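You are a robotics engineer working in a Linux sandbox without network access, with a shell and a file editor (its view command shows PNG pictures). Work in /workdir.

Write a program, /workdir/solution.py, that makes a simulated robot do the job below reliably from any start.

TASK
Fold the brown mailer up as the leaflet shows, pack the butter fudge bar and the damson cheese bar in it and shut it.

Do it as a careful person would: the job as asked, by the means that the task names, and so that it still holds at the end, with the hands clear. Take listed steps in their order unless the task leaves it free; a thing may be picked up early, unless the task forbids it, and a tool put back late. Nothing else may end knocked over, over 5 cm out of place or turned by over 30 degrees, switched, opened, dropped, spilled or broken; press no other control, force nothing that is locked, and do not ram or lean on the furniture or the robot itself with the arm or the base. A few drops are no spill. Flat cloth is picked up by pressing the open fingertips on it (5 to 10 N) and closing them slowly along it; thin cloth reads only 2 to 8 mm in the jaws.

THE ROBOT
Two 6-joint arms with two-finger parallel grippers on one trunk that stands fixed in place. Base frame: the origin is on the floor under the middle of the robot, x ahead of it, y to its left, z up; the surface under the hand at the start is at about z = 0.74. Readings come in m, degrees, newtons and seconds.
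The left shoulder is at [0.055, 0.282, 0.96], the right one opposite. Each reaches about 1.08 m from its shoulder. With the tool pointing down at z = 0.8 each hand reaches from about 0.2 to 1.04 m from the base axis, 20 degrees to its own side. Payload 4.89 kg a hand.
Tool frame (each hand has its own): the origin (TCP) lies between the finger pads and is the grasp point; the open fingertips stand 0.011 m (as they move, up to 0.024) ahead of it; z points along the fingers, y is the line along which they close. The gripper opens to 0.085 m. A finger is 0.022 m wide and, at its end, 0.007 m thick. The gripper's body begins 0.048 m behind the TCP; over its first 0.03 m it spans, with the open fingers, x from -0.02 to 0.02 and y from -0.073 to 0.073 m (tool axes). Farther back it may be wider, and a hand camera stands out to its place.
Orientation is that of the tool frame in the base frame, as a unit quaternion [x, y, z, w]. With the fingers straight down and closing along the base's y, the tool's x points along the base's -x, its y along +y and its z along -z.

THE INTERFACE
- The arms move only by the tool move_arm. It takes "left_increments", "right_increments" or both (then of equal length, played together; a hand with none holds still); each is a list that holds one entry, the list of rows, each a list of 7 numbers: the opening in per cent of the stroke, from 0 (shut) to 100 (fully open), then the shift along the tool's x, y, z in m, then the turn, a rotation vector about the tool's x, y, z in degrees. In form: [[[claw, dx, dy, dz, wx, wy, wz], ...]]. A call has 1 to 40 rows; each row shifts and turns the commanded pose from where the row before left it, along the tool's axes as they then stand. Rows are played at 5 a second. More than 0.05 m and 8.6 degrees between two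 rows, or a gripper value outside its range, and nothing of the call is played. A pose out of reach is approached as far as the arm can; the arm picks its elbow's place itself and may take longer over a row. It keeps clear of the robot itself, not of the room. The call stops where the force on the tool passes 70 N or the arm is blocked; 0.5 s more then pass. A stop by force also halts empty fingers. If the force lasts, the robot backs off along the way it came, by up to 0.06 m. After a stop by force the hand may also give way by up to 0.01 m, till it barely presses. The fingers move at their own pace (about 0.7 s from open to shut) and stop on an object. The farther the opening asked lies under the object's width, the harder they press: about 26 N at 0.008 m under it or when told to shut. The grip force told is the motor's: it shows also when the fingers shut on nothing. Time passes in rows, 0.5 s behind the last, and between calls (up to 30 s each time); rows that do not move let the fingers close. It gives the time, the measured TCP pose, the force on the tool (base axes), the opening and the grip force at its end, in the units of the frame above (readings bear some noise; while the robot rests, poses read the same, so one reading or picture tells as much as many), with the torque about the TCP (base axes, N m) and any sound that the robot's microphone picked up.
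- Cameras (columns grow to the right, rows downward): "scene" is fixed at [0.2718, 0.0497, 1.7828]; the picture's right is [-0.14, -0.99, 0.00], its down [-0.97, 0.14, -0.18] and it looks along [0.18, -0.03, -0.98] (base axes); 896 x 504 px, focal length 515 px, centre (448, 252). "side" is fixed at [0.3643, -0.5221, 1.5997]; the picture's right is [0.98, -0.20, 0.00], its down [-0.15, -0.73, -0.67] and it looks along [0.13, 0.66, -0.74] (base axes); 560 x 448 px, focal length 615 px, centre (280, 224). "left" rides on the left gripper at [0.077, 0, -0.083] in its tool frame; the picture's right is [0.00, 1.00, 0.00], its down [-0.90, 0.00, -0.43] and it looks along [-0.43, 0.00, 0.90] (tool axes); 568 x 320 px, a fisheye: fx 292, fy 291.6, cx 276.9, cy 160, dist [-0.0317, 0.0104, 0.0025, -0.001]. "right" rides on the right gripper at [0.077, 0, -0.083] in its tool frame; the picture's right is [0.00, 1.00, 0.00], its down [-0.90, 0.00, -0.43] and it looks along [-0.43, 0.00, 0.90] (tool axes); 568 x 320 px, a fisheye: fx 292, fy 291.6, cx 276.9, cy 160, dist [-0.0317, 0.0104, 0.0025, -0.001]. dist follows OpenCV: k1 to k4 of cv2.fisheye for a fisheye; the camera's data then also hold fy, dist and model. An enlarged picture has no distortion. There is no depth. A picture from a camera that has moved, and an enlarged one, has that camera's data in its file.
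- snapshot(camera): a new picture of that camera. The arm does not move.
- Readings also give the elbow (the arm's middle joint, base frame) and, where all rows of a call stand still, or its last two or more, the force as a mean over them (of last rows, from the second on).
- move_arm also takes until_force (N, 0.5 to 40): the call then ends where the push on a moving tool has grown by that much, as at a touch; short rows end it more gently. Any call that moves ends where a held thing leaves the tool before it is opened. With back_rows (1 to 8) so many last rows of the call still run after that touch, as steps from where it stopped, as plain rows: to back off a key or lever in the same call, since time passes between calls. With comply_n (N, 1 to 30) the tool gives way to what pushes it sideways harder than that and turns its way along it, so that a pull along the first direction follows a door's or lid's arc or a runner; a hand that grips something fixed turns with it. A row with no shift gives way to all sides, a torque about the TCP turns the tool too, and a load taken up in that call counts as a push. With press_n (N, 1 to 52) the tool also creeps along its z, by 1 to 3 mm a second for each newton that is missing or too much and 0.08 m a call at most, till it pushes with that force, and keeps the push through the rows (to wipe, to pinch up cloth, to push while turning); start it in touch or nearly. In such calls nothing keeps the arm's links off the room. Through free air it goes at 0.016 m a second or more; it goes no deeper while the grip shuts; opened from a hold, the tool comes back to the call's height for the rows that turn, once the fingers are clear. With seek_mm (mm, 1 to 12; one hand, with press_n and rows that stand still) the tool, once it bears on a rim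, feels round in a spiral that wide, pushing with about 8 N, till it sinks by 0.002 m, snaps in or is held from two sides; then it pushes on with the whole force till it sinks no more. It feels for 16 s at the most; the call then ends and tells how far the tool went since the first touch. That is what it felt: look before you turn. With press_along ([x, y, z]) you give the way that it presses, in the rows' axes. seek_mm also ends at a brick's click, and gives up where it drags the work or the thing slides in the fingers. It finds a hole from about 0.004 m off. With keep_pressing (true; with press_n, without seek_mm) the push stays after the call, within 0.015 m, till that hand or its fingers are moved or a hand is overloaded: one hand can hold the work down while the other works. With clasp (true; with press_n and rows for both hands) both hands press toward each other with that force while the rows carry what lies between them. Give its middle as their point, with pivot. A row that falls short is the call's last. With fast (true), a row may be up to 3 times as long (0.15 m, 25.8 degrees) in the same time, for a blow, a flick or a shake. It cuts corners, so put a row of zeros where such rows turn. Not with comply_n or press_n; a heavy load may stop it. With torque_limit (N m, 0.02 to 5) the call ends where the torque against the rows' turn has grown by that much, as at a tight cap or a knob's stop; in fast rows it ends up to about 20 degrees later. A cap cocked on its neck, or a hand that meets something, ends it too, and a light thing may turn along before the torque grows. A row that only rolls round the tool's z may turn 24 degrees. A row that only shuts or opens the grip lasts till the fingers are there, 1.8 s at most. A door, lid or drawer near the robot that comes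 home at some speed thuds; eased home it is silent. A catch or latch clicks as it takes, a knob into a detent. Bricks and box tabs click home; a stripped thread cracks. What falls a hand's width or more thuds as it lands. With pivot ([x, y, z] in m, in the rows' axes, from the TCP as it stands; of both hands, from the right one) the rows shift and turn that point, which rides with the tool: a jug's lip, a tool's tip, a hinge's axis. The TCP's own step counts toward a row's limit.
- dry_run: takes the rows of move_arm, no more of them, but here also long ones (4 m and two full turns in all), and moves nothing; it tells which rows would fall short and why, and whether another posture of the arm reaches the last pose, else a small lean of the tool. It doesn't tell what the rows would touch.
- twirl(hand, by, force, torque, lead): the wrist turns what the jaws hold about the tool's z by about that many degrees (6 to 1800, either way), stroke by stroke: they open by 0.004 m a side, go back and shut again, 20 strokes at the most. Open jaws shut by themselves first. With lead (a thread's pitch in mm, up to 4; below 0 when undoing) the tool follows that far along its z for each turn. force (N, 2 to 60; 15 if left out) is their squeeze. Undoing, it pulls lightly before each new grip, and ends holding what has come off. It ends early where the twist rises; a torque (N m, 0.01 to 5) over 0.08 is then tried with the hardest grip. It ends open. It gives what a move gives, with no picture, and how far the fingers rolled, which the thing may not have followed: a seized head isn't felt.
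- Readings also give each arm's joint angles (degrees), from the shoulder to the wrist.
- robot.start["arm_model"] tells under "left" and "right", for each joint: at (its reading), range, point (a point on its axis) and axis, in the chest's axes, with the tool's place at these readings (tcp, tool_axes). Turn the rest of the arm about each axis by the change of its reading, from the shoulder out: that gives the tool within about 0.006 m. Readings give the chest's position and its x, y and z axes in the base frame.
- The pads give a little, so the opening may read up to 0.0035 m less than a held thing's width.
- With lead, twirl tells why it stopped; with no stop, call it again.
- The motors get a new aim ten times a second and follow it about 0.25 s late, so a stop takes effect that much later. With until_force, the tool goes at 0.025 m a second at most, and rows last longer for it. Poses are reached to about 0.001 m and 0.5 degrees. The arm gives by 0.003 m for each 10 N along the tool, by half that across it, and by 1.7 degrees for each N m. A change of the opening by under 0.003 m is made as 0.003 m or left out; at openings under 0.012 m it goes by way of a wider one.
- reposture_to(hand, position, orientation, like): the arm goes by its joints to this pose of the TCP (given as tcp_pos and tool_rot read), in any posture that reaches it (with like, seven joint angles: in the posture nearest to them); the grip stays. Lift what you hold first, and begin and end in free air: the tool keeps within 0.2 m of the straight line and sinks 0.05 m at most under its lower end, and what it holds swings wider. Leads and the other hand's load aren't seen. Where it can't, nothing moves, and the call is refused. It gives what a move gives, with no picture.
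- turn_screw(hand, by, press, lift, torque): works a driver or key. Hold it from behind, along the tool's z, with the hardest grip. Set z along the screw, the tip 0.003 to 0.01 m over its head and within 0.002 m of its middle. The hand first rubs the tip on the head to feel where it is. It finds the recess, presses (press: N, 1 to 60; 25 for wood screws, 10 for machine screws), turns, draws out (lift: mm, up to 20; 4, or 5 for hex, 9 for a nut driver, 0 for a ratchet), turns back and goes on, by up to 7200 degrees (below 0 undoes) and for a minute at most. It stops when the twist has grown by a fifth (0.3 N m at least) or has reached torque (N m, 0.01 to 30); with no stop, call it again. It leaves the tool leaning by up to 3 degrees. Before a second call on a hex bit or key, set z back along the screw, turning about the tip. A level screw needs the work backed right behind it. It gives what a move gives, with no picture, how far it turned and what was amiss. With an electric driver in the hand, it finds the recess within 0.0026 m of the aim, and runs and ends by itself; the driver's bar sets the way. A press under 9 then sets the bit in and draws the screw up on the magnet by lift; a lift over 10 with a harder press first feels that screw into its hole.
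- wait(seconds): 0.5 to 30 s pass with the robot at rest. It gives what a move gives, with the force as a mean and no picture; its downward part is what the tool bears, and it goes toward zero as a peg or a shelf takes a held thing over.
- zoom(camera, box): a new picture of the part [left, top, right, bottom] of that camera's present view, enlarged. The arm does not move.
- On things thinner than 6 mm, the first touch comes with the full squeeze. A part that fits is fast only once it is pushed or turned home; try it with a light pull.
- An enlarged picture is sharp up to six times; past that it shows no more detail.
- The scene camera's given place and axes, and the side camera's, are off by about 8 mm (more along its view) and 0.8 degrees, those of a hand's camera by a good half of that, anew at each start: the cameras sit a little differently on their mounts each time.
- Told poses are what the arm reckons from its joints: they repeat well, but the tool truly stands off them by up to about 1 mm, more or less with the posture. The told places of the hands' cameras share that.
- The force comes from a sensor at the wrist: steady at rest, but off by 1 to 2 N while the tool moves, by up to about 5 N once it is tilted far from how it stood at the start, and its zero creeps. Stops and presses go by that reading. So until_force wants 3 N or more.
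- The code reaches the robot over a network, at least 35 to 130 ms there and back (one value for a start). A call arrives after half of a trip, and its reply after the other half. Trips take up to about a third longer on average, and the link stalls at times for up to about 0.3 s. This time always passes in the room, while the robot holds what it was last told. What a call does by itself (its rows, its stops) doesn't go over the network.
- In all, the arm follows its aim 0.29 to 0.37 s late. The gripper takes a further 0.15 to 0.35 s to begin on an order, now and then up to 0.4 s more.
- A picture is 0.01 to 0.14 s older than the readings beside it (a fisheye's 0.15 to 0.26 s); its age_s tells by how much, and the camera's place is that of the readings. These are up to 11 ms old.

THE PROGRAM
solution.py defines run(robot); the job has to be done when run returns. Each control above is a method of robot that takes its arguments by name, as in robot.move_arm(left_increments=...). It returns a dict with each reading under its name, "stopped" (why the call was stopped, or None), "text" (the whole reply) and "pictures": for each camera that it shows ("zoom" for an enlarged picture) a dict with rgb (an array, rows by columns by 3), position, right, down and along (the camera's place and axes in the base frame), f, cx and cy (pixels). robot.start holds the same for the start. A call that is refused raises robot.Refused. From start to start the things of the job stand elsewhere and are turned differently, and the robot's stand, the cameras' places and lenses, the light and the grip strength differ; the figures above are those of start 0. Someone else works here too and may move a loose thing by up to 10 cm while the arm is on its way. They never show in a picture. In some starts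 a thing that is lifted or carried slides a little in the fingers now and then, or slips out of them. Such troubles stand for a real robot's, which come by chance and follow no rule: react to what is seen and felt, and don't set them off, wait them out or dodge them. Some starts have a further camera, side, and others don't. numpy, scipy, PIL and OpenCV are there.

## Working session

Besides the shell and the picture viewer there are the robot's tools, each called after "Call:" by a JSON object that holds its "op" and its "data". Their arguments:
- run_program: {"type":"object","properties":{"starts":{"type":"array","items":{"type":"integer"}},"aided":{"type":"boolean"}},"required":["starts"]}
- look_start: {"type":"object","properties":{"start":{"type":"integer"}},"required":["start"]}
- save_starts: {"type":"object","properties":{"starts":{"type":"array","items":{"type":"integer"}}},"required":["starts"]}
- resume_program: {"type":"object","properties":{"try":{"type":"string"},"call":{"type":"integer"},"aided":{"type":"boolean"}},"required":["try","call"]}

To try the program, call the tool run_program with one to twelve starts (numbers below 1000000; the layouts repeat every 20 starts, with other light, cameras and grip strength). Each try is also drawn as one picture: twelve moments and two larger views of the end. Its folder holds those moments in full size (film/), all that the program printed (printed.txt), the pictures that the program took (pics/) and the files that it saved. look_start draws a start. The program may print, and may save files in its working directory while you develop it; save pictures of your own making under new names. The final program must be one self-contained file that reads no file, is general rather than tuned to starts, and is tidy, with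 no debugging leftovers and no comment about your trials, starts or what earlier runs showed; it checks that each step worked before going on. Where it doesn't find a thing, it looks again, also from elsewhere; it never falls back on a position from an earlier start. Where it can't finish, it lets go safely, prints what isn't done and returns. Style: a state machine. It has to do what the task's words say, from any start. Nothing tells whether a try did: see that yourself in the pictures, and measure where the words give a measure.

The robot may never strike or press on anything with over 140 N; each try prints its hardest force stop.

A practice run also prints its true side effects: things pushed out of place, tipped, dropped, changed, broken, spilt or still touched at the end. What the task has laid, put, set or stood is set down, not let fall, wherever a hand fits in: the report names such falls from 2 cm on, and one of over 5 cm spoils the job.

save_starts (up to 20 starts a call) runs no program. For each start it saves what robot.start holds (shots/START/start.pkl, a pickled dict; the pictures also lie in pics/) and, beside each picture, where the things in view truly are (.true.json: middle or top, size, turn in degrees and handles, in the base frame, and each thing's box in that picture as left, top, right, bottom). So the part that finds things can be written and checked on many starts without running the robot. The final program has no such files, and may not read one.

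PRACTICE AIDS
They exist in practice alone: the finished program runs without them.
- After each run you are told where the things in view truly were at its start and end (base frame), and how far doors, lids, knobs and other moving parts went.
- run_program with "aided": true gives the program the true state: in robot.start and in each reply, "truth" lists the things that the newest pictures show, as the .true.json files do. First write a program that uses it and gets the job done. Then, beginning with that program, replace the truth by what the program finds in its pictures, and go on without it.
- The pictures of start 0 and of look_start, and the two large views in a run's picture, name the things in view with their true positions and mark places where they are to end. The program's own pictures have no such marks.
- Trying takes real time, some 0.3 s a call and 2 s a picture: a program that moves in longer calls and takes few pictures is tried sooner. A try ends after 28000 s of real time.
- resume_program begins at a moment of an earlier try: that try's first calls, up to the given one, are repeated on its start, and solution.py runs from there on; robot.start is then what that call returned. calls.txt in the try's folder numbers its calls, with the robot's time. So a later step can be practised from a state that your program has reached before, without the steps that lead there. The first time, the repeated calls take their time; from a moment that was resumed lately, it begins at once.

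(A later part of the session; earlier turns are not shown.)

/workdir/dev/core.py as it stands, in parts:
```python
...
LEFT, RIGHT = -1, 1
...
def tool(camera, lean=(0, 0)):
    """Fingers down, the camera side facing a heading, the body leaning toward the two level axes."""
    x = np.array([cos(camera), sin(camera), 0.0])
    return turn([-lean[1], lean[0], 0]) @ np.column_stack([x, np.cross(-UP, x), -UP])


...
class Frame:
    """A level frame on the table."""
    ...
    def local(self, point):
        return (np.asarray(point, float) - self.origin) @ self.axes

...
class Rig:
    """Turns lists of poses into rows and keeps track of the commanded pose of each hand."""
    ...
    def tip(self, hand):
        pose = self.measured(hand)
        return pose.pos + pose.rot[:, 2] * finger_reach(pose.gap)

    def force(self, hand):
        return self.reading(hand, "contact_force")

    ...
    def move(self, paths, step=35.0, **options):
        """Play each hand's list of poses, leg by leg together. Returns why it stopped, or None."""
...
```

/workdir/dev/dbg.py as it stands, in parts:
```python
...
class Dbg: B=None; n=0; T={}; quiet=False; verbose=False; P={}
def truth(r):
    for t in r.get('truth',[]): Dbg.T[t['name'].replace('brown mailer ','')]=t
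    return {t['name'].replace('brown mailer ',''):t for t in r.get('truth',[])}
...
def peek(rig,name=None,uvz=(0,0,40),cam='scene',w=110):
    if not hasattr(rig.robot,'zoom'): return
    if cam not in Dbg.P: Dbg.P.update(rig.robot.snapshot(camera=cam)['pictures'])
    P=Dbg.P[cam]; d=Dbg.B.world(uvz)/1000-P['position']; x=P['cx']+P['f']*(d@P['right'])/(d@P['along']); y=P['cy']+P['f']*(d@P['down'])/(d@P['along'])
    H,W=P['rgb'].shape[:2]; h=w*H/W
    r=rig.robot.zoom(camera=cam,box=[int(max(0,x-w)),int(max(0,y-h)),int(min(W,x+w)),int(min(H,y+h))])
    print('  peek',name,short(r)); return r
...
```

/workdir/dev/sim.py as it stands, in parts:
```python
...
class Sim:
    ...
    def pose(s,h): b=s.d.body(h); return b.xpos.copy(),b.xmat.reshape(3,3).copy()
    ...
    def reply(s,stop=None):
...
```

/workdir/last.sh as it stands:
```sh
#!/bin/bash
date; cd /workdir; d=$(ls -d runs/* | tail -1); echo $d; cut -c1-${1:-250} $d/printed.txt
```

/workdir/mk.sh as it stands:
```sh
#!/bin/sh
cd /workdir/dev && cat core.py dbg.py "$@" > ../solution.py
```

```bash
cd /workdir; ./last.sh 150 | head -90; ls runs/021_start11/pics; tail -22 runs/021_start11/calls.txt | cut -c1-150
```

```text
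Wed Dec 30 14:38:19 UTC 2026
runs/021_start11
3s l(-30,70,110) o85 r(30,-120,103) o40 |  @0,0,1 y0 
15s [lF47] r(30,-104,4) e-0,-6,2 F-0.3,-13.8,4.2 o42 |  @1,-0,1 y0 
   edge 123.6 floor 1.2 zero 0.3
17s [lF46] r(31,-99,29) e1,-4,-1 F2.5,-9.3,-1.9 o41 | FW21 @1,1,1 y1 
18s [lF46] r(30,-88,46) e0,-4,1 F1.9,-11.3,3.1 o42 | FW39 @1,1,1 y1 
20s [lF47] r(31,-107,10) o40 | FW14 @1,1,1 y1 
24s [lF47] r(30,-30,60) e0,-1,1 F0.5,-3.2,0.5 o40 | FW100 @1,1,1 y1 
25s [lF47] r(30,-110,91) F1.0,0.0,-1.8 o40 | FW48 @1,1,1 y1 
31s r(26,289,93) o40 | FW48 @1,1,2 y1 
42s [lF42] r(25,281,5) e-1,5,0 F-1.5,13.5,0.0 o42 |  @1,1,2 y1 
   edge 300.9 floor 2.0 zero -0.2
44s [lF41] r(25,276,27) e-1,4,-0 F-1.6,11.2,-0.4 o41 | TF22 @1,1,2 y1 
46s [lF41] r(25,266,44) e0,4,1 F0.3,8.8,2.2 o41 | TF41 @1,1,2 y1 
48s [lF41] r(24,286,9) o40 | TF15 @1,1,2 y1 
52s [lF41] r(24,238,50) e-1,1,2 F-2.0,4.7,1.4 o41 | TF70 @1,1,2 y1 
54s [lF41] r(25,255,41) e0,2,2 F-0.3,6.1,1.7 o3 | TF69 @0,0,2 y0 
64s [lF43] r(25,241,101) F-3.2,1.3,-1.2 o3 | BW13 FW48 L10 TF45 @-1,-3,2 y0 
66s [lF43] r(25,183,180) F-1.6,2.1,-0.7 o3 | BW42 FW48 L11 TF23 @-1,-3,2 y0 
69s [lF42] r(25,56,224) e0,-2,1 F-2.0,1.9,2.4 o3 | BW84 FW48 L9 TF-2 @-1,-3,2 y0 
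72s [lF43] r(25,-67,177) e0,-3,1 F-1.1,-0.6,3.1 o3 | BW129 FW48 L6 TF-44 @-1,-3,2 y0 
76s [lF43] r(25,118,257) o40 | BW59 FW48 TF2 @-1,-3,2 y0 
78s [lF43] r(25,229,150) e0,-2,0 F-1.3,0.3,0.4 | BW59 FW48 TF2 @-1,-3,2 y0 
82s [lF42] r(25,28,224) F-1.0,0.9,0.6 | BW97 FW48 L3 TF2 @-1,-3,2 y0 
86s [lF44] r(25,22,53) F-0.3,0.7,1.8 | BW129 FW48 L2 @-1,-3,2 y0 
89s [lF42] r(24,12,36) e-1,1,10 F1.4,-1.8,25.3 | BW146 FW48 LBE-18 L2 RBE-18 @-1,-3,1 y0 
90s [lF42] r(24,12,31) e-1,2,11 F-1.6,1.3,25.2 | BW149 FW48 LBE-27 L2 RBE-27 @-1,-3,1 y0 
92s [lF42] r(24,12,28) e-2,2,13 F-3.1,0.1,30.4 | BW152 FW48 LBE-36 L2 RBE-36 @-1,-3,1 y0 
93s [lF42] r(24,10,24) e-2,1,12 F-2.5,-2.8,27.9 | BW156 FW48 LBE-52 L2 RBE-52 @-1,-3,1 y0 
98s [lF43] r(230,99,280) | BW88 FW48 LBE-26 RBE-26 @-1,-3,2 y0 
102s [lF43] r(25,-150,15) | BW88 FW48 LBE-26 @-1,-3,2 y0 
106s [lF42] r(25,-33,43) e0,-1,-2 F-0.7,-3.1,-0.3 | BW88 FW131 LBE-26 RBE-26 @-1,-3,2 y0 
108s [lF42] r(25,-10,36) e0,3,12 F3.7,-1.1,30.2 | BW88 FW149 LBE-26 LFE-25 RBE-26 RFE-25 @-1,-2,1 y0 
110s [lF42] r(25,-11,31) e1,3,12 F2.8,6.6,29.7 | BW88 FW152 LBE-26 LFE-36 RBE-26 RFE-36 @-1,-2,1 y0 
111s [lF42] r(24,-12,25) e1,4,11 F0.4,9.4,27.0 | BW88 FW156 LBE-26 LFE-53 RBE-26 RFE-53 @-1,-2,1 y0 
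112s [lF42] r(25,-15,19) e0,1,7 F-0.7,4.5,18.4 | BW88 FW162 LBE-26 LFE-72 RBE-26 RFE-72 @-1,-2,1 y0 
116s [lF42] r(41,-117,100) F-0.5,0.7,-1.0 | BW88 FW90 LBE-26 LFE-34 RFE-34 @-1,-2,2 y0 
  peek walls BW88 FW90 LBE-26 LFE-34 RFE-34 @-1,-2,2 y0
121s [lF42] r(241,120,146) F1.1,-1.9,-1.7 | BW88 FW90 LBE-26 LFE-34 RBE-26 @0,0,2 y0 
123s [lF43] r(151,130,31) e1,-1,-1 F2.9,-3.0,-1.8 | BW88 LBE-26 LFE-34 RBE-26 @0,0,2 y0 
129s [lF42] r(55,30,13) e2,-1,2 F1.9,-1.4,-1.1 | BW85 FW90 LBE-26 LFE-34 RBE154 RFE-34 @0,0,2 y0 
133s [lF42] r(201,13,92) e1,-1,-1 F2.2,-3.6,-2.6 | LBE-26 LFE-34 RBE80 RFE-34 @0,0,2 y0 
135s [lF42] r(145,-138,41) F1.3,-2.6,-0.6 | FW90 LBE-26 LFE-34 RBE80 RFE-34 @0,0,2 y0 
141s [lF42] r(57,-34,8) | BW83 FW87 LBE-26 LFE-34 RBE80 RFE160 @0,0,2 y0 
145s [lF42] r(179,-29,106) F0.9,-2.7,-2.0 | LBE-26 LFE-34 RBE80 RFE84 @0,0,2 y0 
  peek ears LBE-26 LFE-34 RBE80 RFE84 @0,0,2 y0
148s [lF42] r(210,-11,129) F0.1,-1.8,-1.4 o85 | LBE-26 LFE-34 RBE80 RFE84 @0,0,2 y0 
160s l(-240,120,151) [rF41] | BW83 FW84 LBE-25 RBE80 RFE84 @0,0,2 y0 
161s l(-150,135,34) [rF42] | BW83 LBE-25 RBE80 RFE84 @0,0,2 y0 
168s l(-53,32,11) F-2.2,-0.0,0.1 [rF41] | BW84 FW84 LBE158 LFE-34 RBE80 RFE84 @0,0,2 y0 
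172s l(-199,14,90) [rF41] | LBE86 LFE-34 RBE80 RFE84 @0,0,2 y0 
174s l(-144,-134,38) [rF43] | FW84 LBE86 LFE-34 RBE80 RFE84 @0,0,2 y0 
181s l(-57,-31,11) e0,2,0 [rF42] | BW82 FW87 LBE86 LFE156 RBE80 RFE84 @0,0,2 y0 
184s l(-178,-30,106) [rF42] | LBE86 LFE82 RBE80 RFE84 @0,0,2 y0 
  peek ears LBE86 LFE82 RBE80 RFE84 @0,0,2 y0
190s l(-24,-104,26) e1,1,-1 [rF42] | BW82 FW85 LBE86 LFE82 RBE80 RFE84 @0,0,2 y0 
193s l(-24,-88,38) [rF42] | BW82 FW91 LBE86 LFE82 RBE80 RFE84 @0,0,2 y0 
199s l(-24,196,178) [rF43] | BW82 FW91 LBE86 RBE80 RFE84 @0,0,2 y0 
206s l(-229,100,281) [rF42] | BW90 FW91 LBE86 RBE80 RFE84 TF2 @0,1,2 y0 
  peek square BW90 FW91 LBE86 RBE80 RFE84 TF2 @0,1,2 y0
   TEXT right joints allow a turn about the tool's z of: [270.0, -70.0] / stopped in row 3 (right hand): the held thing left the tool; the commanded p
207s r(191,-4,56) F0.5,-2.1,-1.7 o85 STOP stopped in row 3 (right hand): the held thing left the tool; the commanded pose is now the measured one | BW
210s r(71,-15,110) F0.1,-1.3,-1.5 | BW89 FW91 LFE82 RBE80 RFE84 TF2 @0,0,2 y0 
218s l(-219,-2,112) o40 [rF36] | BW89 FW84 LFE82 RBE80 RFE84 @0,0,1 y0 
224s l(-211,-1,3) e-4,-0,1 F-10.6,-0.7,3.2 o41 [rF36] | BW89 FW84 LBE86 LFE82 RBE80 RFE84 @0,0,1 y0 
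   edge 231.3 floor 0.7 zero -0.4
226s l(-206,-1,30) e-2,-0,0 F-5.5,-0.9,0.6 o41 [rF35] | BW89 FW84 LBE86 LFE82 LIW12 LWT12 RBE80 RFE84 @0,0,1 y0 
228s l(-186,-1,56) e-2,-0,2 F-7.5,-2.6,5.9 o41 [rF35] | BW89 FW84 LBE86 LFE82 LIW41 LWT12 RBE80 RFE84 @0,0,1 y0 
230s l(-214,-1,9) o40 [rF37] | BW89 FW84 LBE86 LFE82 LIW15 RBE80 RFE84 @0,0,1 y0 
232s l(-194,0,44) F-1.7,0.0,-0.2 o40 [rF36] | BW89 FW84 LBE86 LFE82 LIW31 LOW3 LWT8 RBE80 RFE84 @0,0,1 y0 
234s l(-167,-0,83) o40 [rF36] | BW89 FW84 LBE86 LFE82 LIW34 LOW22 LWT10 RBE80 RFE84 @0,0,1 y0 
236s l(-112,0,115) F-1.2,0.2,0.5 o40 [rF36] | BW89 FW84 LBE86 LFE82 LIW41 LOW48 LWT13 RBE80 RFE84 @0,0,1 y0 
238s l(-39,0,117) F0.5,0.4,1.2 o40 [rF36] | BW88 FW84 LFE90 LIW37 LOW90 LWT11 RBE80 RFE84 TF2 @0,0,1 y0 
241s l(-208,0,118) F1.0,0.3,-1.0 o40 [rF35] | BW88 FW84 LFE82 LIW19 RBE80 RFE84 @0,0,1 y0 
  peek wall BW88 FW84 LFE82 LIW19 RBE80 RFE84 @0,0,1 y0
245s l(-105,-6,110) o62 [rF36] | BW88 FW83 LBE90 LFE90 LIW30 LOW90 LWT8 RBE80 RFE84 @0,0,1 y0 
247s l(-74,-6,71) F-0.8,0.6,1.8 o62 [rF36] | BW88 FW83 LBE90 LFE90 LIW74 LOW90 LWT21 RBE80 RFE84 @0,0,1 y0 
   TEXT left joints allow a turn about the tool's z of: [200.0, -140.0] / stopped in row 6 (left hand): the held thing left the tool; the commanded po
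250s l(-80,-6,26) F0.2,2.8,-0.7 o29 [rF36] STOP stopped in row 6 (left hand): the held thing left the tool; the commanded pose is now the measured one
   TEXT left joints allow a turn about the tool's z of: [200.0, -140.0] / stopped in row 3 (left hand): the held thing left the tool; the commanded po
251s l(-85,-6,24) F2.5,-0.5,1.2 o22 [rF36] STOP stopped in row 3 (left hand): the held thing left the tool; the commanded pose is now the measured one
252s l(-86,-6,23) F4.5,0.7,-1.9 o17 [rF36] | BW88 FW83 LBE90 LFE90 LIW126 LOW90 LWT42 RBE80 RFE84 @0,0,1 y0 
254s l(-88,-6,23) F5.3,0.6,-0.2 o15 [rF36] | BW88 FW84 LBE90 LFE90 LIW125 LOW90 LWT47 RBE80 RFE84 @0,0,1 y0 
255s l(-90,-7,23) o9 [rF36] | BW88 FW84 LBE90 LFE90 LIW123 LOW90 LWT57 RBE80 RFE84 @0,0,1 y0 
  peek pinch BW88 FW84 LBE90 LFE90 LIW122 LOW90 LWT57 RBE80 RFE84 @0,0,1 y0
258s l(-90,-7,110) o30 [rF35] | BW88 FW84 LBE86 LFE82 LIW73 LOW51 LWT27 RBE80 RFE84 @0,0,1 y0 
  peek rolled BW88 FW84 LBE86 LFE82 LIW73 LOW51 LWT27 RBE80 RFE84 @0,0,1 y0
  peek rolled BW88 FW84 LBE86 LFE82 LIW73 LOW51 LWT27 RBE80 RFE84 @0,0,1 y0
000_left.json
000_left.png
000_right.json
000_right.png
000_scene.json
000_scene.png
000_side.json
000_side.png
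068_zoom.json
068_zoom.png
079_zoom.json
079_zoom.png
096_zoom.json
096_zoom.png
103_zoom.json
103_zoom.png
123_zoom.json
123_zoom.png
132_zoom.json
132_zoom.png
134_zoom.json
134_zoom.png
135_zoom.json
135_zoom.png
84 222.1 s move_arm
85 224.4 s move_arm
86 226.3 s move_arm
87 228.2 s move_arm
88 229.7 s move_arm
89 231.8 s move_arm
90 233.5 s move_arm
91 235.8 s move_arm
92 238.2 s move_arm
93 240.7 s move_arm
94 240.8 s zoom
95 245.1 s move_arm
96 247.2 s move_arm
97 249.5 s move_arm
98 251.0 s move_arm
99 252.2 s move_arm
100 253.5 s move_arm
101 254.8 s move_arm
102 254.9 s zoom
103 257.6 s move_arm
104 257.6 s zoom
105 257.7 s zoom
```

View /workdir/runs/021_start11/pics/134_zoom.png

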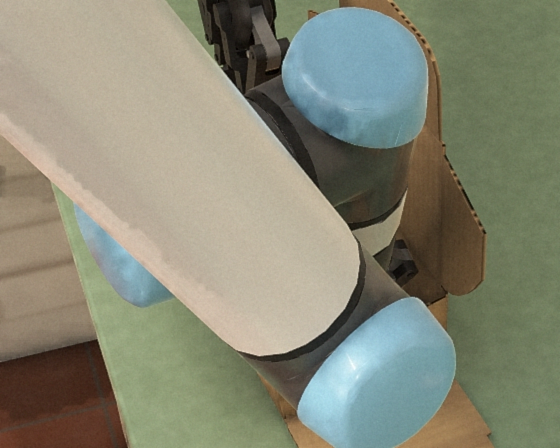

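View /workdir/runs/021_start11/pics/132_zoom.png

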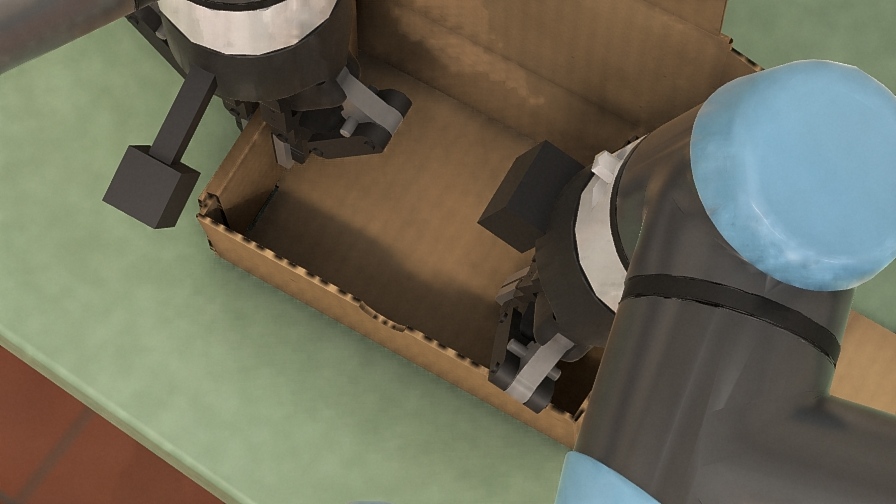

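```bash
cd /workdir
cat > dev/e9.py <<'E'
def run(robot):
    rig=Rig(robot); B=Dbg.B=Frame(482,-22.5,-85); side=LEFT
    rig.aim[LEFT]=rig.aim[LEFT]._replace(gap=0); rig.aim[RIGHT]=rig.aim[RIGHT]._replace(gap=0)
    Dbg.verbose=True
    D=tool(-90)
    p=B.local(rig.tip(LEFT)); print(p)
    for z in (20,16,12):
        rig.move({side:[B.pose((p[0],p[1],z),D,0)]*3}); Dbg.verbose=False
    rig.move({side:[B.pose((p[0],p[1],14),D,14)]*6})
    L=tool(-90,(0,-32))
    rig.move({side:[B.pose((p[0],p[1],30),D,14),B.pose((p[0],18,30),L,14)]})
    peek(rig,'lean',(-80,0,40))
    for z in (26,22,18,15,12):
        rig.move({side:[B.pose((p[0],18,z),L,14)]*3})
        if rig.force(side)[2]>35: break
    Dbg.verbose=True
    rig.move({side:[B.pose((p[0],18,z),L,0)]*6})
    peek(rig,'pressed',(-80,0,40))
    rig.move({side:[B.pose((p[0],18,z),L,30)]*5})
    rig.move({side:[B.pose((p[0],-10,100),L,30)]*2})
    peek(rig,'after',(-80,0,40))
E
./mk.sh fold.py e9.py
```

```text
(no output)
```

Call:
{"op": "resume_program", "data": {"try": "021_start11", "call": 102, "aided": true}}

```text
start 11: the program ran to its end; ended at 276 s after 17 calls; force stops 0; side effects: sweet box is still touched; picture: runs/022_start11/film.png
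truly, at the start (base frame, m): brown mailer middle [0.483, -0.024, 0.741], turned -85.0 degrees; butter fudge bar middle [0.408, 0.266, 0.75], turned -41.0 degrees; brown mailer inside top [0.487, -0.024, 0.743], turned -85.0 degrees; damson cheese bar middle [0.669, -0.449, 0.75], turned 62.0 degrees; brown mailer left back ear middle [0.563, 0.1, 0.741], turned to 0.0 degrees (shut 90.0, open 0.0); brown mailer left wall top middle [0.468, 0.139, 0.741], turned to 0.0 degrees (shut 90.0, open 0.0); brown mailer left inner wall middle [0.465, 0.175, 0.741], turned to 0.0 degrees (shut 90.0, open 0.0); brown mailer left outer wall middle [0.472, 0.102, 0.741], turned to -0.0 degrees (shut 90.0, open 0.0); brown mailer left lid wing middle [0.656, 0.099, 0.741], turned to 0.0 degrees (shut 90.0, open 0.0); brown mailer left front ear middle [0.382, 0.083, 0.741], turned to -0.0 degrees (shut 90.0, open 0.0); brown mailer back wall middle [0.575, -0.016, 0.741], turned to -0.0 degrees (shut 90.0, open 0.0); brown mailer right inner wall middle [0.502, -0.224, 0.741], turned to 0.0 degrees (shut 90.0, open 0.0); brown mailer lid middle [0.666, -0.008, 0.741], turned to -0.0 degrees (shut 90.0, open 0.0); brown mailer right wall top middle [0.498, -0.188, 0.741], turned to 0.0 degrees (shut 90.0, open 0.0); brown mailer right back ear middle [0.585, -0.132, 0.741], turned to 0.0 degrees (shut 90.0, open 0.0); brown mailer front wall middle [0.391, -0.033, 0.741], turned to 0.0 degrees (shut 90.0, open 0.0)
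truly, at the end (base frame, m): brown mailer middle [0.482, -0.023, 0.741], turned -85.0 degrees; butter fudge bar middle [0.408, 0.266, 0.75], turned -41.0 degrees; brown mailer inside top [0.486, -0.022, 0.743], turned -85.0 degrees; damson cheese bar middle [0.669, -0.449, 0.75], turned 62.0 degrees; brown mailer right front ear middle [0.455, -0.118, 0.776], turned to 84.4 degrees (shut 90.0, open 0.0); brown mailer left inner wall middle [0.473, 0.08, 0.811], turned to 73.5 degrees (shut 90.0, open 0.0); brown mailer front wall middle [0.42, -0.028, 0.775], turned to 83.7 degrees (shut 90.0, open 0.0); brown mailer right back ear middle [0.525, -0.113, 0.775], turned to 80.4 degrees (shut 90.0, open 0.0); brown mailer left wall top middle [0.47, 0.112, 0.798], turned to 37.8 degrees (shut 90.0, open 0.0); brown mailer left lid wing middle [0.534, 0.09, 0.866], turned to 0.3 degrees (shut 90.0, open 0.0); brown mailer left front ear middle [0.437, 0.067, 0.776], turned to 82.4 degrees (shut 90.0, open 0.0); brown mailer back wall middle [0.542, -0.017, 0.775], turned to 88.0 degrees (shut 90.0, open 0.0); brown mailer right outer wall middle [0.494, -0.149, 0.742], turned to 0.0 degrees (shut 90.0, open 0.0); brown mailer left outer wall middle [0.472, 0.091, 0.768], turned to 51.7 degrees (shut 90.0, open 0.0); brown mailer left back ear middle [0.507, 0.072, 0.775], turned to 86.1 degrees (shut 90.0, open 0.0); brown mailer right wall top middle [0.498, -0.186, 0.742], turned to -0.4 degrees (shut 90.0, open 0.0)
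truly, parts that move: brown mailer left back ear turns from 90 (shut) to 0 (open) degrees: 0 at the start, -52.3 to 158.5 on the way, 86.1 at the end; brown mailer left wall top turns from 90 (shut) to 0 (open) degrees: 0 at the start, -0.9 to 69.4 on the way, 37.8 at the end; brown mailer left inner wall turns from 90 (shut) to 0 (open) degrees: 0 at the start, 0 to 132.9 on the way, 73.5 at the end; brown mailer left outer wall turns from 90 (shut) to 0 (open) degrees: -0 at the start, -1 to 90.4 on the way, 51.7 at the end; brown mailer left lid wing turns from 90 (shut) to 0 (open) degrees: 0 at the start, 0 to 0.3 on the way, 0.3 at the end; brown mailer left front ear turns from 90 (shut) to 0 (open) degrees: -0 at the start, -72.5 to 156.1 on the way, 82.4 at the end; brown mailer back wall turns from 90 (shut) to 0 (open) degrees: -0 at the start, -0 to 156.1 on the way, 88 at the end; brown mailer right inner wall turns from 90 (shut) to 0 (open) degrees: 0 at the start, 0 to 0.4 on the way, 0.4 at the end
[-90.1  -6.4  23. ]
   TEXT left joints allow a turn about the tool's z of: [200.0, -140.0]
256s l(-90,-6,23) e0,0,3 F-1.8,-4.5,6.5 o9 [rF35] | BW88 FW84 LBE90 LFE90 LIW121 LOW90 LWT58 RBE80 RFE84 @0,-0,1 y0 
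258s l(-90,-6,23) e0,0,7 F-3.6,-6.8,16.6 o9 [rF35] | BW88 FW84 LBE90 LFE90 LIW121 LOW90 LWT59 RBE80 RFE84 @0,-0,1 y0 
259s l(-90,-6,23) e0,0,11 F-6.6,-6.3,27.1 o9 [rF35] | BW88 FW84 LBE90 LFE90 LIW120 LOW90 LWT60 RBE80 RFE84 @0,-0,1 y0 
261s l(-89,-6,14) F1.8,-0.3,-1.2 o14 [rF36] | BW88 FW84 LBE90 LFE90 LIW121 LOW90 LWT55 RBE80 RFE84 @0,-0,1 y0 
262s l(-89,18,32) e1,0,2 o14 [rF36] | BW88 FW84 LBE90 LFE90 LIW123 LOW90 LWT52 RBE80 RFE84 @0,-0,1 y0 
  peek lean BW88 FW84 LBE90 LFE90 LIW123 LOW90 LWT52 RBE80 RFE84 @0,-0,1 y0
264s l(-89,19,27) e0,1,1 o14 [rF35] | BW88 FW84 LBE90 LFE90 LIW122 LOW90 LWT53 RBE80 RFE84 @0,-0,1 y0 
265s l(-89,18,23) o14 [rF36] | BW88 FW84 LBE90 LFE90 LIW122 LOW90 LWT54 RBE80 RFE84 @0,-0,1 y0 
266s l(-90,19,20) e0,1,2 F-0.6,1.3,1.1 o14 [rF35] | BW88 FW84 LBE90 LFE90 LIW122 LOW90 LWT55 RBE80 RFE84 @0,-0,1 y0 
268s l(-89,18,18) e0,0,3 F-1.5,1.3,5.9 o14 [rF35] | BW88 FW84 LBE90 LFE90 LIW120 LOW90 LWT56 RBE80 RFE84 @0,-0,1 y0 
269s l(-89,18,16) e0,-0,5 F-1.3,-0.5,10.2 o14 [rF35] | BW88 FW84 LBE90 LFE90 LIW109 LOW90 LWT68 RBE80 RFE84 @0,-0,1 y0 
   TEXT left joints allow a turn about the tool's z of: [210.0, -140.0]
271s l(-90,18,16) e-0,0,4 F-3.7,1.1,11.7 o9 [rF35] | BW88 FW84 LBE90 LFE90 LIW111 LOW90 LWT69 RBE80 RFE84 @0,-0,1 y0 
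  peek pressed BW88 FW84 LBE90 LFE90 LIW111 LOW90 LWT69 RBE80 RFE84 @0,-0,1 y0
   TEXT left joints allow a turn about the tool's z of: [210.0, -140.0]
274s l(-90,18,17) e0,0,5 F-2.5,-0.3,12.7 o30 [rF35] | BW88 FW84 LBE90 LFE90 LIW110 LOW90 LWT69 RBE80 RFE84 @0,-0,1 y0 
   TEXT left joints allow a turn about the tool's z of: [210.0, -130.0]
276s l(-90,-9,101) F-2.8,0.9,-1.0 o30 [rF35] | BW88 FW84 LBE86 LFE82 LIW74 LOW52 LWT38 RBE80 RFE84 @0,-0,1 y0 
  peek after BW88 FW84 LBE86 LFE82 LIW74 LOW52 LWT38 RBE80 RFE84 @0,-0,1 y0
```

```bash
cd /workdir; cat > dev/e9.py <<'E'
def run(robot):
    rig=Rig(robot); B=Dbg.B=Frame(482,-22.5,-85); side=LEFT
    rig.aim[LEFT]=rig.aim[LEFT]._replace(gap=0); rig.aim[RIGHT]=rig.aim[RIGHT]._replace(gap=0)
    D=tool(-90); L=tool(-90,(0,-32)); g=20
    def b(u,v,z,R,gap=g): return B.pose((side*u,v,z),R,gap,(0,side*gap/2,0))
    rig.move({side:[b(84,-6,24,D)]*6})
    rig.move({side:[b(84,-6,30,D),b(84,18,30,L),b(85,18,22,L),b(87,18,22,L),b(87,18,22,L)]})
    for z in (18,14,10,6,2,-2):
        rig.move({side:[b(87,18,z,L)]*3})
        if rig.force(side)[2]>38: break
    print(rig.reply['text'])
    peek(rig,'pressed',(-80,0,40))
    rig.move({side:[b(85,18,24,L)]*2})
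    rig.move({side:[b(80,-10,100,L)]*2})
    peek(rig,'after',(-80,0,40))
E
./mk.sh fold.py e9.py
```

```text
(no output)
```

Call:
{"op": "resume_program", "data": {"try": "021_start11", "call": 102, "aided": true}}

```text
start 11: the program ran to its end; ended at 270 s after 13 calls; force stops 0; side effects: sweet box is still touched; picture: runs/023_start11/film.png
truly, at the start (base frame, m): brown mailer middle [0.483, -0.024, 0.741], turned -85.0 degrees; butter fudge bar middle [0.408, 0.266, 0.75], turned -41.0 degrees; brown mailer inside top [0.487, -0.024, 0.743], turned -85.0 degrees; damson cheese bar middle [0.669, -0.449, 0.75], turned 62.0 degrees; brown mailer left back ear middle [0.563, 0.1, 0.741], turned to 0.0 degrees (shut 90.0, open 0.0); brown mailer left wall top middle [0.468, 0.139, 0.741], turned to 0.0 degrees (shut 90.0, open 0.0); brown mailer left inner wall middle [0.465, 0.175, 0.741], turned to 0.0 degrees (shut 90.0, open 0.0); brown mailer left outer wall middle [0.472, 0.102, 0.741], turned to -0.0 degrees (shut 90.0, open 0.0); brown mailer left lid wing middle [0.656, 0.099, 0.741], turned to 0.0 degrees (shut 90.0, open 0.0); brown mailer left front ear middle [0.382, 0.083, 0.741], turned to -0.0 degrees (shut 90.0, open 0.0); brown mailer back wall middle [0.575, -0.016, 0.741], turned to -0.0 degrees (shut 90.0, open 0.0); brown mailer right inner wall middle [0.502, -0.224, 0.741], turned to 0.0 degrees (shut 90.0, open 0.0); brown mailer lid middle [0.666, -0.008, 0.741], turned to -0.0 degrees (shut 90.0, open 0.0); brown mailer right wall top middle [0.498, -0.188, 0.741], turned to 0.0 degrees (shut 90.0, open 0.0); brown mailer right back ear middle [0.585, -0.132, 0.741], turned to 0.0 degrees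 (shut 90.0, open 0.0); brown mailer front wall middle [0.391, -0.033, 0.741], turned to 0.0 degrees (shut 90.0, open 0.0)
truly, at the end (base frame, m): brown mailer middle [0.482, -0.022, 0.741], turned -85.0 degrees; butter fudge bar middle [0.408, 0.266, 0.75], turned -41.0 degrees; brown mailer inside top [0.486, -0.022, 0.743], turned -85.0 degrees; damson cheese bar middle [0.669, -0.449, 0.75], turned 62.0 degrees; brown mailer right front ear middle [0.455, -0.118, 0.776], turned to 84.3 degrees (shut 90.0, open 0.0); brown mailer left inner wall middle [0.472, 0.08, 0.811], turned to 73.5 degrees (shut 90.0, open 0.0); brown mailer front wall middle [0.42, -0.028, 0.775], turned to 83.7 degrees (shut 90.0, open 0.0); brown mailer right back ear middle [0.525, -0.113, 0.775], turned to 80.4 degrees (shut 90.0, open 0.0); brown mailer left wall top middle [0.469, 0.112, 0.798], turned to 37.6 degrees (shut 90.0, open 0.0); brown mailer left lid wing middle [0.533, 0.09, 0.866], turned to 0.3 degrees (shut 90.0, open 0.0); brown mailer left front ear middle [0.437, 0.067, 0.776], turned to 82.4 degrees (shut 90.0, open 0.0); brown mailer back wall middle [0.542, -0.017, 0.775], turned to 88.0 degrees (shut 90.0, open 0.0); brown mailer right outer wall middle [0.494, -0.149, 0.742], turned to 0.0 degrees (shut 90.0, open 0.0); brown mailer left outer wall middle [0.471, 0.091, 0.768], turned to 51.7 degrees (shut 90.0, open 0.0); brown mailer left back ear middle [0.507, 0.072, 0.775], turned to 86.1 degrees (shut 90.0, open 0.0); brown mailer lid middle [0.544, -0.016, 0.866], turned to 1.4 degrees (shut 90.0, open 0.0)
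truly, parts that move: brown mailer left back ear turns from 90 (shut) to 0 (open) degrees: 0 at the start, 0 to 90 on the way, 86.1 at the end; brown mailer left wall top turns from 90 (shut) to 0 (open) degrees: 0 at the start, 0 to 69.4 on the way, 37.6 at the end; brown mailer left inner wall turns from 90 (shut) to 0 (open) degrees: 0 at the start, 0 to 122.4 on the way, 73.5 at the end; brown mailer left outer wall turns from 90 (shut) to 0 (open) degrees: -0 at the start, -0 to 90.5 on the way, 51.7 at the end; brown mailer left lid wing turns from 90 (shut) to 0 (open) degrees: 0 at the start, 0 to 0.3 on the way, 0.3 at the end; brown mailer left front ear turns from 90 (shut) to 0 (open) degrees: -0 at the start, -0 to 90 on the way, 82.4 at the end; brown mailer back wall turns from 90 (shut) to 0 (open) degrees: -0 at the start, -0 to 88 on the way, 88 at the end; brown mailer right inner wall turns from 90 (shut) to 0 (open) degrees: 0 at the start, 0 to 0 on the way, 0 at the end
257s l(-93,-5,25) F3.2,0.3,-1.7 o20 [rF36] | BW88 FW84 LBE90 LFE90 LIW122 LOW90 LWT54 RBE80 RFE84 @0,-0,1 y0 
259s l(-95,19,24) e2,1,2 F1.5,0.2,2.3 o20 [rF35] | BW88 FW84 LBE90 LFE90 LIW122 LOW90 LWT56 RBE80 RFE84 @0,-0,1 y0 
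260s l(-95,19,21) e2,1,3 F3.0,0.4,3.0 o20 [rF35] | BW88 FW84 LBE90 LFE90 LIW121 LOW90 LWT58 RBE80 RFE84 @0,-0,1 y0 
262s l(-95,19,18) e2,1,4 F3.3,0.2,6.1 o20 [rF35] | BW88 FW84 LBE90 LFE90 LIW120 LOW90 LWT59 RBE80 RFE84 @0,-0,1 y0 
263s l(-95,19,17) e2,1,7 F2.0,-0.7,12.3 o20 [rF35] | BW88 FW84 LBE90 LFE90 LIW112 LOW90 LWT68 RBE80 RFE84 @0,-0,1 y0 
264s l(-95,19,16) e2,1,10 F0.5,-0.8,21.5 o20 [rF35] | BW88 FW84 LBE90 LFE90 LIW110 LOW90 LWT69 RBE80 RFE84 @0,-0,1 y0 
266s l(-94,18,15) e2,1,13 F-0.8,-0.0,29.5 o20 [rF35] | BW88 FW84 LBE90 LFE90 LIW110 LOW90 LWT69 RBE80 RFE84 @0,-0,1 y0 
267s l(-94,18,15) e3,0,17 F0.6,-0.7,39.6 o20 [rF34] | BW88 FW84 LBE90 LFE90 LIW110 LOW90 LWT69 RBE80 RFE84 @0,-0,1 y0 
time: 266.8
left_tcp_pos: [0.4796, 0.072, 0.775]
left_tool_rot: [-0.046, 0.964, 0.003, 0.263]
left_contact_force: [-0.6, -0.7, 39.6]
left_mean force: [0.57, -0.38, 39.53]
left_ft_torque: [-0.65, 1.33, -0.04]
left_opening: 0.02
left_gripper_force: 0.0
left_joint angles: [33.2, 33.6, 0.0, 128.8, 187.7, 107.6, 34.7]
left_elbow: [0.2531, 0.285, 1.3142]
right_tcp_pos: [0.4719, -0.0681, 0.7688]
right_tool_rot: [0.727, -0.664, -0.128, -0.12]
right_contact_force: [-7.0, -1.6, 34.3]
right_mean force: [-7.12, -1.67, 34.4]
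right_still pressing with: 36
right_ft_torque: [-0.04, -0.11, -0.04]
right_opening: 0.0
right_gripper_force: 34.9
right_joint angles: [17.0, 28.0, 0.0, 124.6, 157.1, 70.3, -77.3]
right_elbow: [0.249, -0.355, 1.3351]
left joints allow a turn about the tool's z of: [210.0, -140.0]
chest position: [-0.0012, -0.0003, 0.9599]
chest axes: [[1.0, 0.0, 0.0013], [0.0, 1.0, 0.0001], [-0.0013, -0.0001, 1.0]]
  peek pressed BW88 FW84 LBE90 LFE90 LIW110 LOW90 LWT69 RBE80 RFE84 @0,-0,1 y0
268s l(-94,18,24) F-2.0,1.2,0.0 o20 [rF36] | BW88 FW84 LBE90 LFE90 LIW116 LOW90 LWT63 RBE80 RFE84 @0,-0,1 y0 
270s l(-90,-9,101) F-2.8,1.2,-0.2 o20 [rF34] | BW88 FW84 LBE86 LFE82 LIW74 LOW52 LWT38 RBE80 RFE84 @-0,0,1 y0 
  peek after BW88 FW84 LBE86 LFE82 LIW74 LOW52 LWT38 RBE80 RFE84 @-0,0,1 y0
```

```bash
cd /workdir; cat > dev/e9.py <<'E'
def run(robot):
    rig=Rig(robot); B=Dbg.B=Frame(482,-22.5,-85); side=LEFT
    rig.aim[LEFT]=rig.aim[LEFT]._replace(gap=0); rig.aim[RIGHT]=rig.aim[RIGHT]._replace(gap=0)
    D=tool(-90); L=tool(-90,(0,-32)); g=20
    def b(u,v,z,R,gap=g): return B.pose((side*u,v,z),R,gap,(0,side*gap/2,0))
    def pr(): T=truth(rig.reply); print('     ',[T['left '+n]['now'] for n in('outer wall','wall top','inner wall')], [l for l in rig.reply['text'].split('\n') if not l.startswith(('left','right','time','chest'))])
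    rig.move({side:[b(84,-6,24,D)]*6})
    rig.move({side:[b(84,-6,30,D),b(84,18,30,L),b(85,18,22,L),b(87,18,22,L),b(87,18,22,L)]}); pr()
    for u,z in ((89,20),(91,18),(91,14),(91,10),(91,6),(93,6),(93,2),(93,-2)):
        rig.move({side:[b(u,18,z,L)]*3}); pr()
        if rig.force(side)[2]>38: break
    peek(rig,'pressed',(-80,0,40))
    rig.move({side:[b(85,18,24,L)]*2}); pr()
    rig.move({side:[b(80,-10,100,L)]*2})
    peek(rig,'after',(-80,0,40))
E
./mk.sh fold.py e9.py
```

```text
(no output)
```

Call:
{"op": "resume_program", "data": {"try": "021_start11", "call": 102, "aided": true}}

```text
start 11: the program ran to its end; ended at 272 s after 15 calls; force stops 0; side effects: sweet box is still touched; sweet box front is still touched; picture: runs/024_start11/film.png
truly, at the start (base frame, m): brown mailer middle [0.483, -0.024, 0.741], turned -85.0 degrees; butter fudge bar middle [0.408, 0.266, 0.75], turned -41.0 degrees; brown mailer inside top [0.487, -0.024, 0.743], turned -85.0 degrees; damson cheese bar middle [0.669, -0.449, 0.75], turned 62.0 degrees; brown mailer left back ear middle [0.563, 0.1, 0.741], turned to 0.0 degrees (shut 90.0, open 0.0); brown mailer left wall top middle [0.468, 0.139, 0.741], turned to 0.0 degrees (shut 90.0, open 0.0); brown mailer left inner wall middle [0.465, 0.175, 0.741], turned to 0.0 degrees (shut 90.0, open 0.0); brown mailer left outer wall middle [0.472, 0.102, 0.741], turned to -0.0 degrees (shut 90.0, open 0.0); brown mailer left lid wing middle [0.656, 0.099, 0.741], turned to 0.0 degrees (shut 90.0, open 0.0); brown mailer left front ear middle [0.382, 0.083, 0.741], turned to -0.0 degrees (shut 90.0, open 0.0); brown mailer back wall middle [0.575, -0.016, 0.741], turned to -0.0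 degrees (shut 90.0, open 0.0); brown mailer right inner wall middle [0.502, -0.224, 0.741], turned to 0.0 degrees (shut 90.0, open 0.0); brown mailer lid middle [0.666, -0.008, 0.741], turned to -0.0 degrees (shut 90.0, open 0.0); brown mailer right wall top middle [0.498, -0.188, 0.741], turned to 0.0 degrees (shut 90.0, open 0.0); brown mailer right back ear middle [0.585, -0.132, 0.741], turned to 0.0 degrees (shut 90.0, open 0.0); brown mailer front wall middle [0.391, -0.033, 0.741], turned to 0.0 degrees (shut 90.0, open 0.0)
truly, at the end (base frame, m): brown mailer middle [0.482, -0.022, 0.741], turned -85.0 degrees; butter fudge bar middle [0.408, 0.266, 0.75], turned -41.0 degrees; brown mailer inside top [0.486, -0.022, 0.743], turned -85.0 degrees; damson cheese bar middle [0.669, -0.449, 0.75], turned 62.0 degrees; brown mailer right front ear middle [0.455, -0.118, 0.776], turned to 84.4 degrees (shut 90.0, open 0.0); brown mailer left wall top middle [0.474, 0.067, 0.809], turned to 85.8 degrees (shut 90.0, open 0.0); brown mailer front wall middle [0.421, -0.028, 0.775], turned to 84.8 degrees (shut 90.0, open 0.0); brown mailer right back ear middle [0.525, -0.113, 0.775], turned to 80.4 degrees (shut 90.0, open 0.0); brown mailer left lid wing middle [0.534, 0.09, 0.866], turned to 0.3 degrees (shut 90.0, open 0.0); brown mailer left front ear middle [0.438, 0.064, 0.776], turned to 89.5 degrees (shut 90.0, open 0.0); brown mailer back wall middle [0.542, -0.017, 0.775], turned to 88.0 degrees (shut 90.0, open 0.0); brown mailer left inner wall middle [0.474, 0.064, 0.776], turned to 93.6 degrees (shut 90.0, open 0.0); brown mailer right outer wall middle [0.494, -0.149, 0.742], turned to 0.0 degrees (shut 90.0, open 0.0); brown mailer left outer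 wall middle [0.474, 0.071, 0.775], turned to 89.6 degrees (shut 90.0, open 0.0); brown mailer left back ear middle [0.507, 0.071, 0.775], turned to 89.5 degrees (shut 90.0, open 0.0); brown mailer lid middle [0.544, -0.017, 0.866], turned to 1.4 degrees (shut 90.0, open 0.0)
truly, parts that move: brown mailer left back ear turns from 90 (shut) to 0 (open) degrees: 0 at the start, 0 to 90 on the way, 89.5 at the end; brown mailer left wall top turns from 90 (shut) to 0 (open) degrees: 0 at the start, 0 to 87 on the way, 85.8 at the end; brown mailer left inner wall turns from 90 (shut) to 0 (open) degrees: 0 at the start, 0 to 122.4 on the way, 93.6 at the end; brown mailer left outer wall turns from 90 (shut) to 0 (open) degrees: -0 at the start, -0 to 90.5 on the way, 89.6 at the end; brown mailer left lid wing turns from 90 (shut) to 0 (open) degrees: 0 at the start, 0 to 0.3 on the way, 0.3 at the end; brown mailer left front ear turns from 90 (shut) to 0 (open) degrees: -0 at the start, -0 to 90 on the way, 89.5 at the end; brown mailer back wall turns from 90 (shut) to 0 (open) degrees: -0 at the start, -0 to 88 on the way, 88 at the end; brown mailer right inner wall turns from 90 (shut) to 0 (open) degrees: 0 at the start, 0 to 0 on the way, 0 at the end
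257s l(-93,-5,25) F3.2,0.3,-1.7 o20 [rF36] | BW88 FW84 LBE90 LFE90 LIW122 LOW90 LWT54 RBE80 RFE84 @0,-0,1 y0 
259s l(-95,19,24) e2,1,2 F1.5,0.2,2.3 o20 [rF35] | BW88 FW84 LBE90 LFE90 LIW122 LOW90 LWT56 RBE80 RFE84 @0,-0,1 y0 
      [90.5, 56.3, 122.0] []
260s l(-96,19,23) e3,1,3 F7.4,-0.1,4.7 o21 [rF35] | BW88 FW84 LBE90 LFE90 LIW121 LOW90 LWT58 RBE80 RFE84 @0,-0,1 y0 
      [90.4, 58.4, 120.6] []
262s l(-96,19,23) e5,1,5 F13.7,0.2,8.2 o21 [rF35] | BW88 FW84 LBE90 LFE90 LIW120 LOW90 LWT60 RBE80 RFE84 @0,-0,1 y0 
      [90.3, 59.8, 119.6] []
263s l(-96,18,20) e5,0,6 F14.7,-0.3,11.1 o21 [rF35] | BW88 FW84 LBE90 LFE90 LIW118 LOW90 LWT62 RBE80 RFE84 @0,-0,1 y0 
      [90.3, 61.6, 117.9] []
264s l(-96,18,17) e5,1,7 F15.2,0.2,13.4 o21 [rF35] | BW88 FW84 LBE90 LFE90 LIW116 LOW90 LWT64 RBE80 RFE84 @0,-0,1 y0 
      [90.1, 63.9, 115.6] []
266s l(-96,19,16) e5,1,10 F14.7,-0.4,19.3 o20 [rF35] | BW88 FW84 LBE90 LFE90 LIW104 LOW90 LWT76 RBE80 RFE84 @-0,0,1 y0 
      [89.7, 75.8, 104.1] []
267s l(-96,18,15) e7,1,9 F18.0,-0.9,17.5 o21 [rF35] | BW88 FW84 LBE90 LFE90 LIW101 LOW90 LWT79 RBE80 RFE84 @-0,0,1 y0 
      [89.7, 79.1, 101.2] []
268s l(-96,18,15) e7,0,13 F18.4,-1.5,26.6 o21 [rF35] | BW88 FW84 LBE90 LFE90 LIW98 LOW90 LWT82 RBE80 RFE84 @-0,0,1 y0 heard: click, click 
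      [89.6, 81.9, 98.4] ['heard: click, click']
269s l(-96,18,14) e7,0,16 F17.5,-1.4,34.3 o21 [rF34] | BW88 FW84 LBE90 LFE90 LIW94 LOW90 LWT87 RBE80 RFE84 @-0,0,1 y0 
      [89.6, 86.8, 93.6] []
  peek pressed BW88 FW84 LBE90 LFE90 LIW93 LOW90 LWT87 RBE80 RFE84 @-0,0,1 y0
271s l(-95,19,24) F-2.4,0.8,-0.7 o20 [rF36] | BW88 FW85 LBE90 LFE90 LIW94 LOW90 LWT86 RBE80 RFE84 @-0,0,1 y0 
      [89.6, 85.8, 93.6] []
272s l(-90,-9,100) F-2.4,1.0,-0.7 o20 [rF35] | BW88 FW85 LBE90 LFE90 LIW94 LOW90 LWT86 RBE80 RFE84 @-0,0,1 y0 
  peek after BW88 FW85 LBE90 LFE90 LIW94 LOW90 LWT86 RBE80 RFE84 @-0,0,1 y0
```

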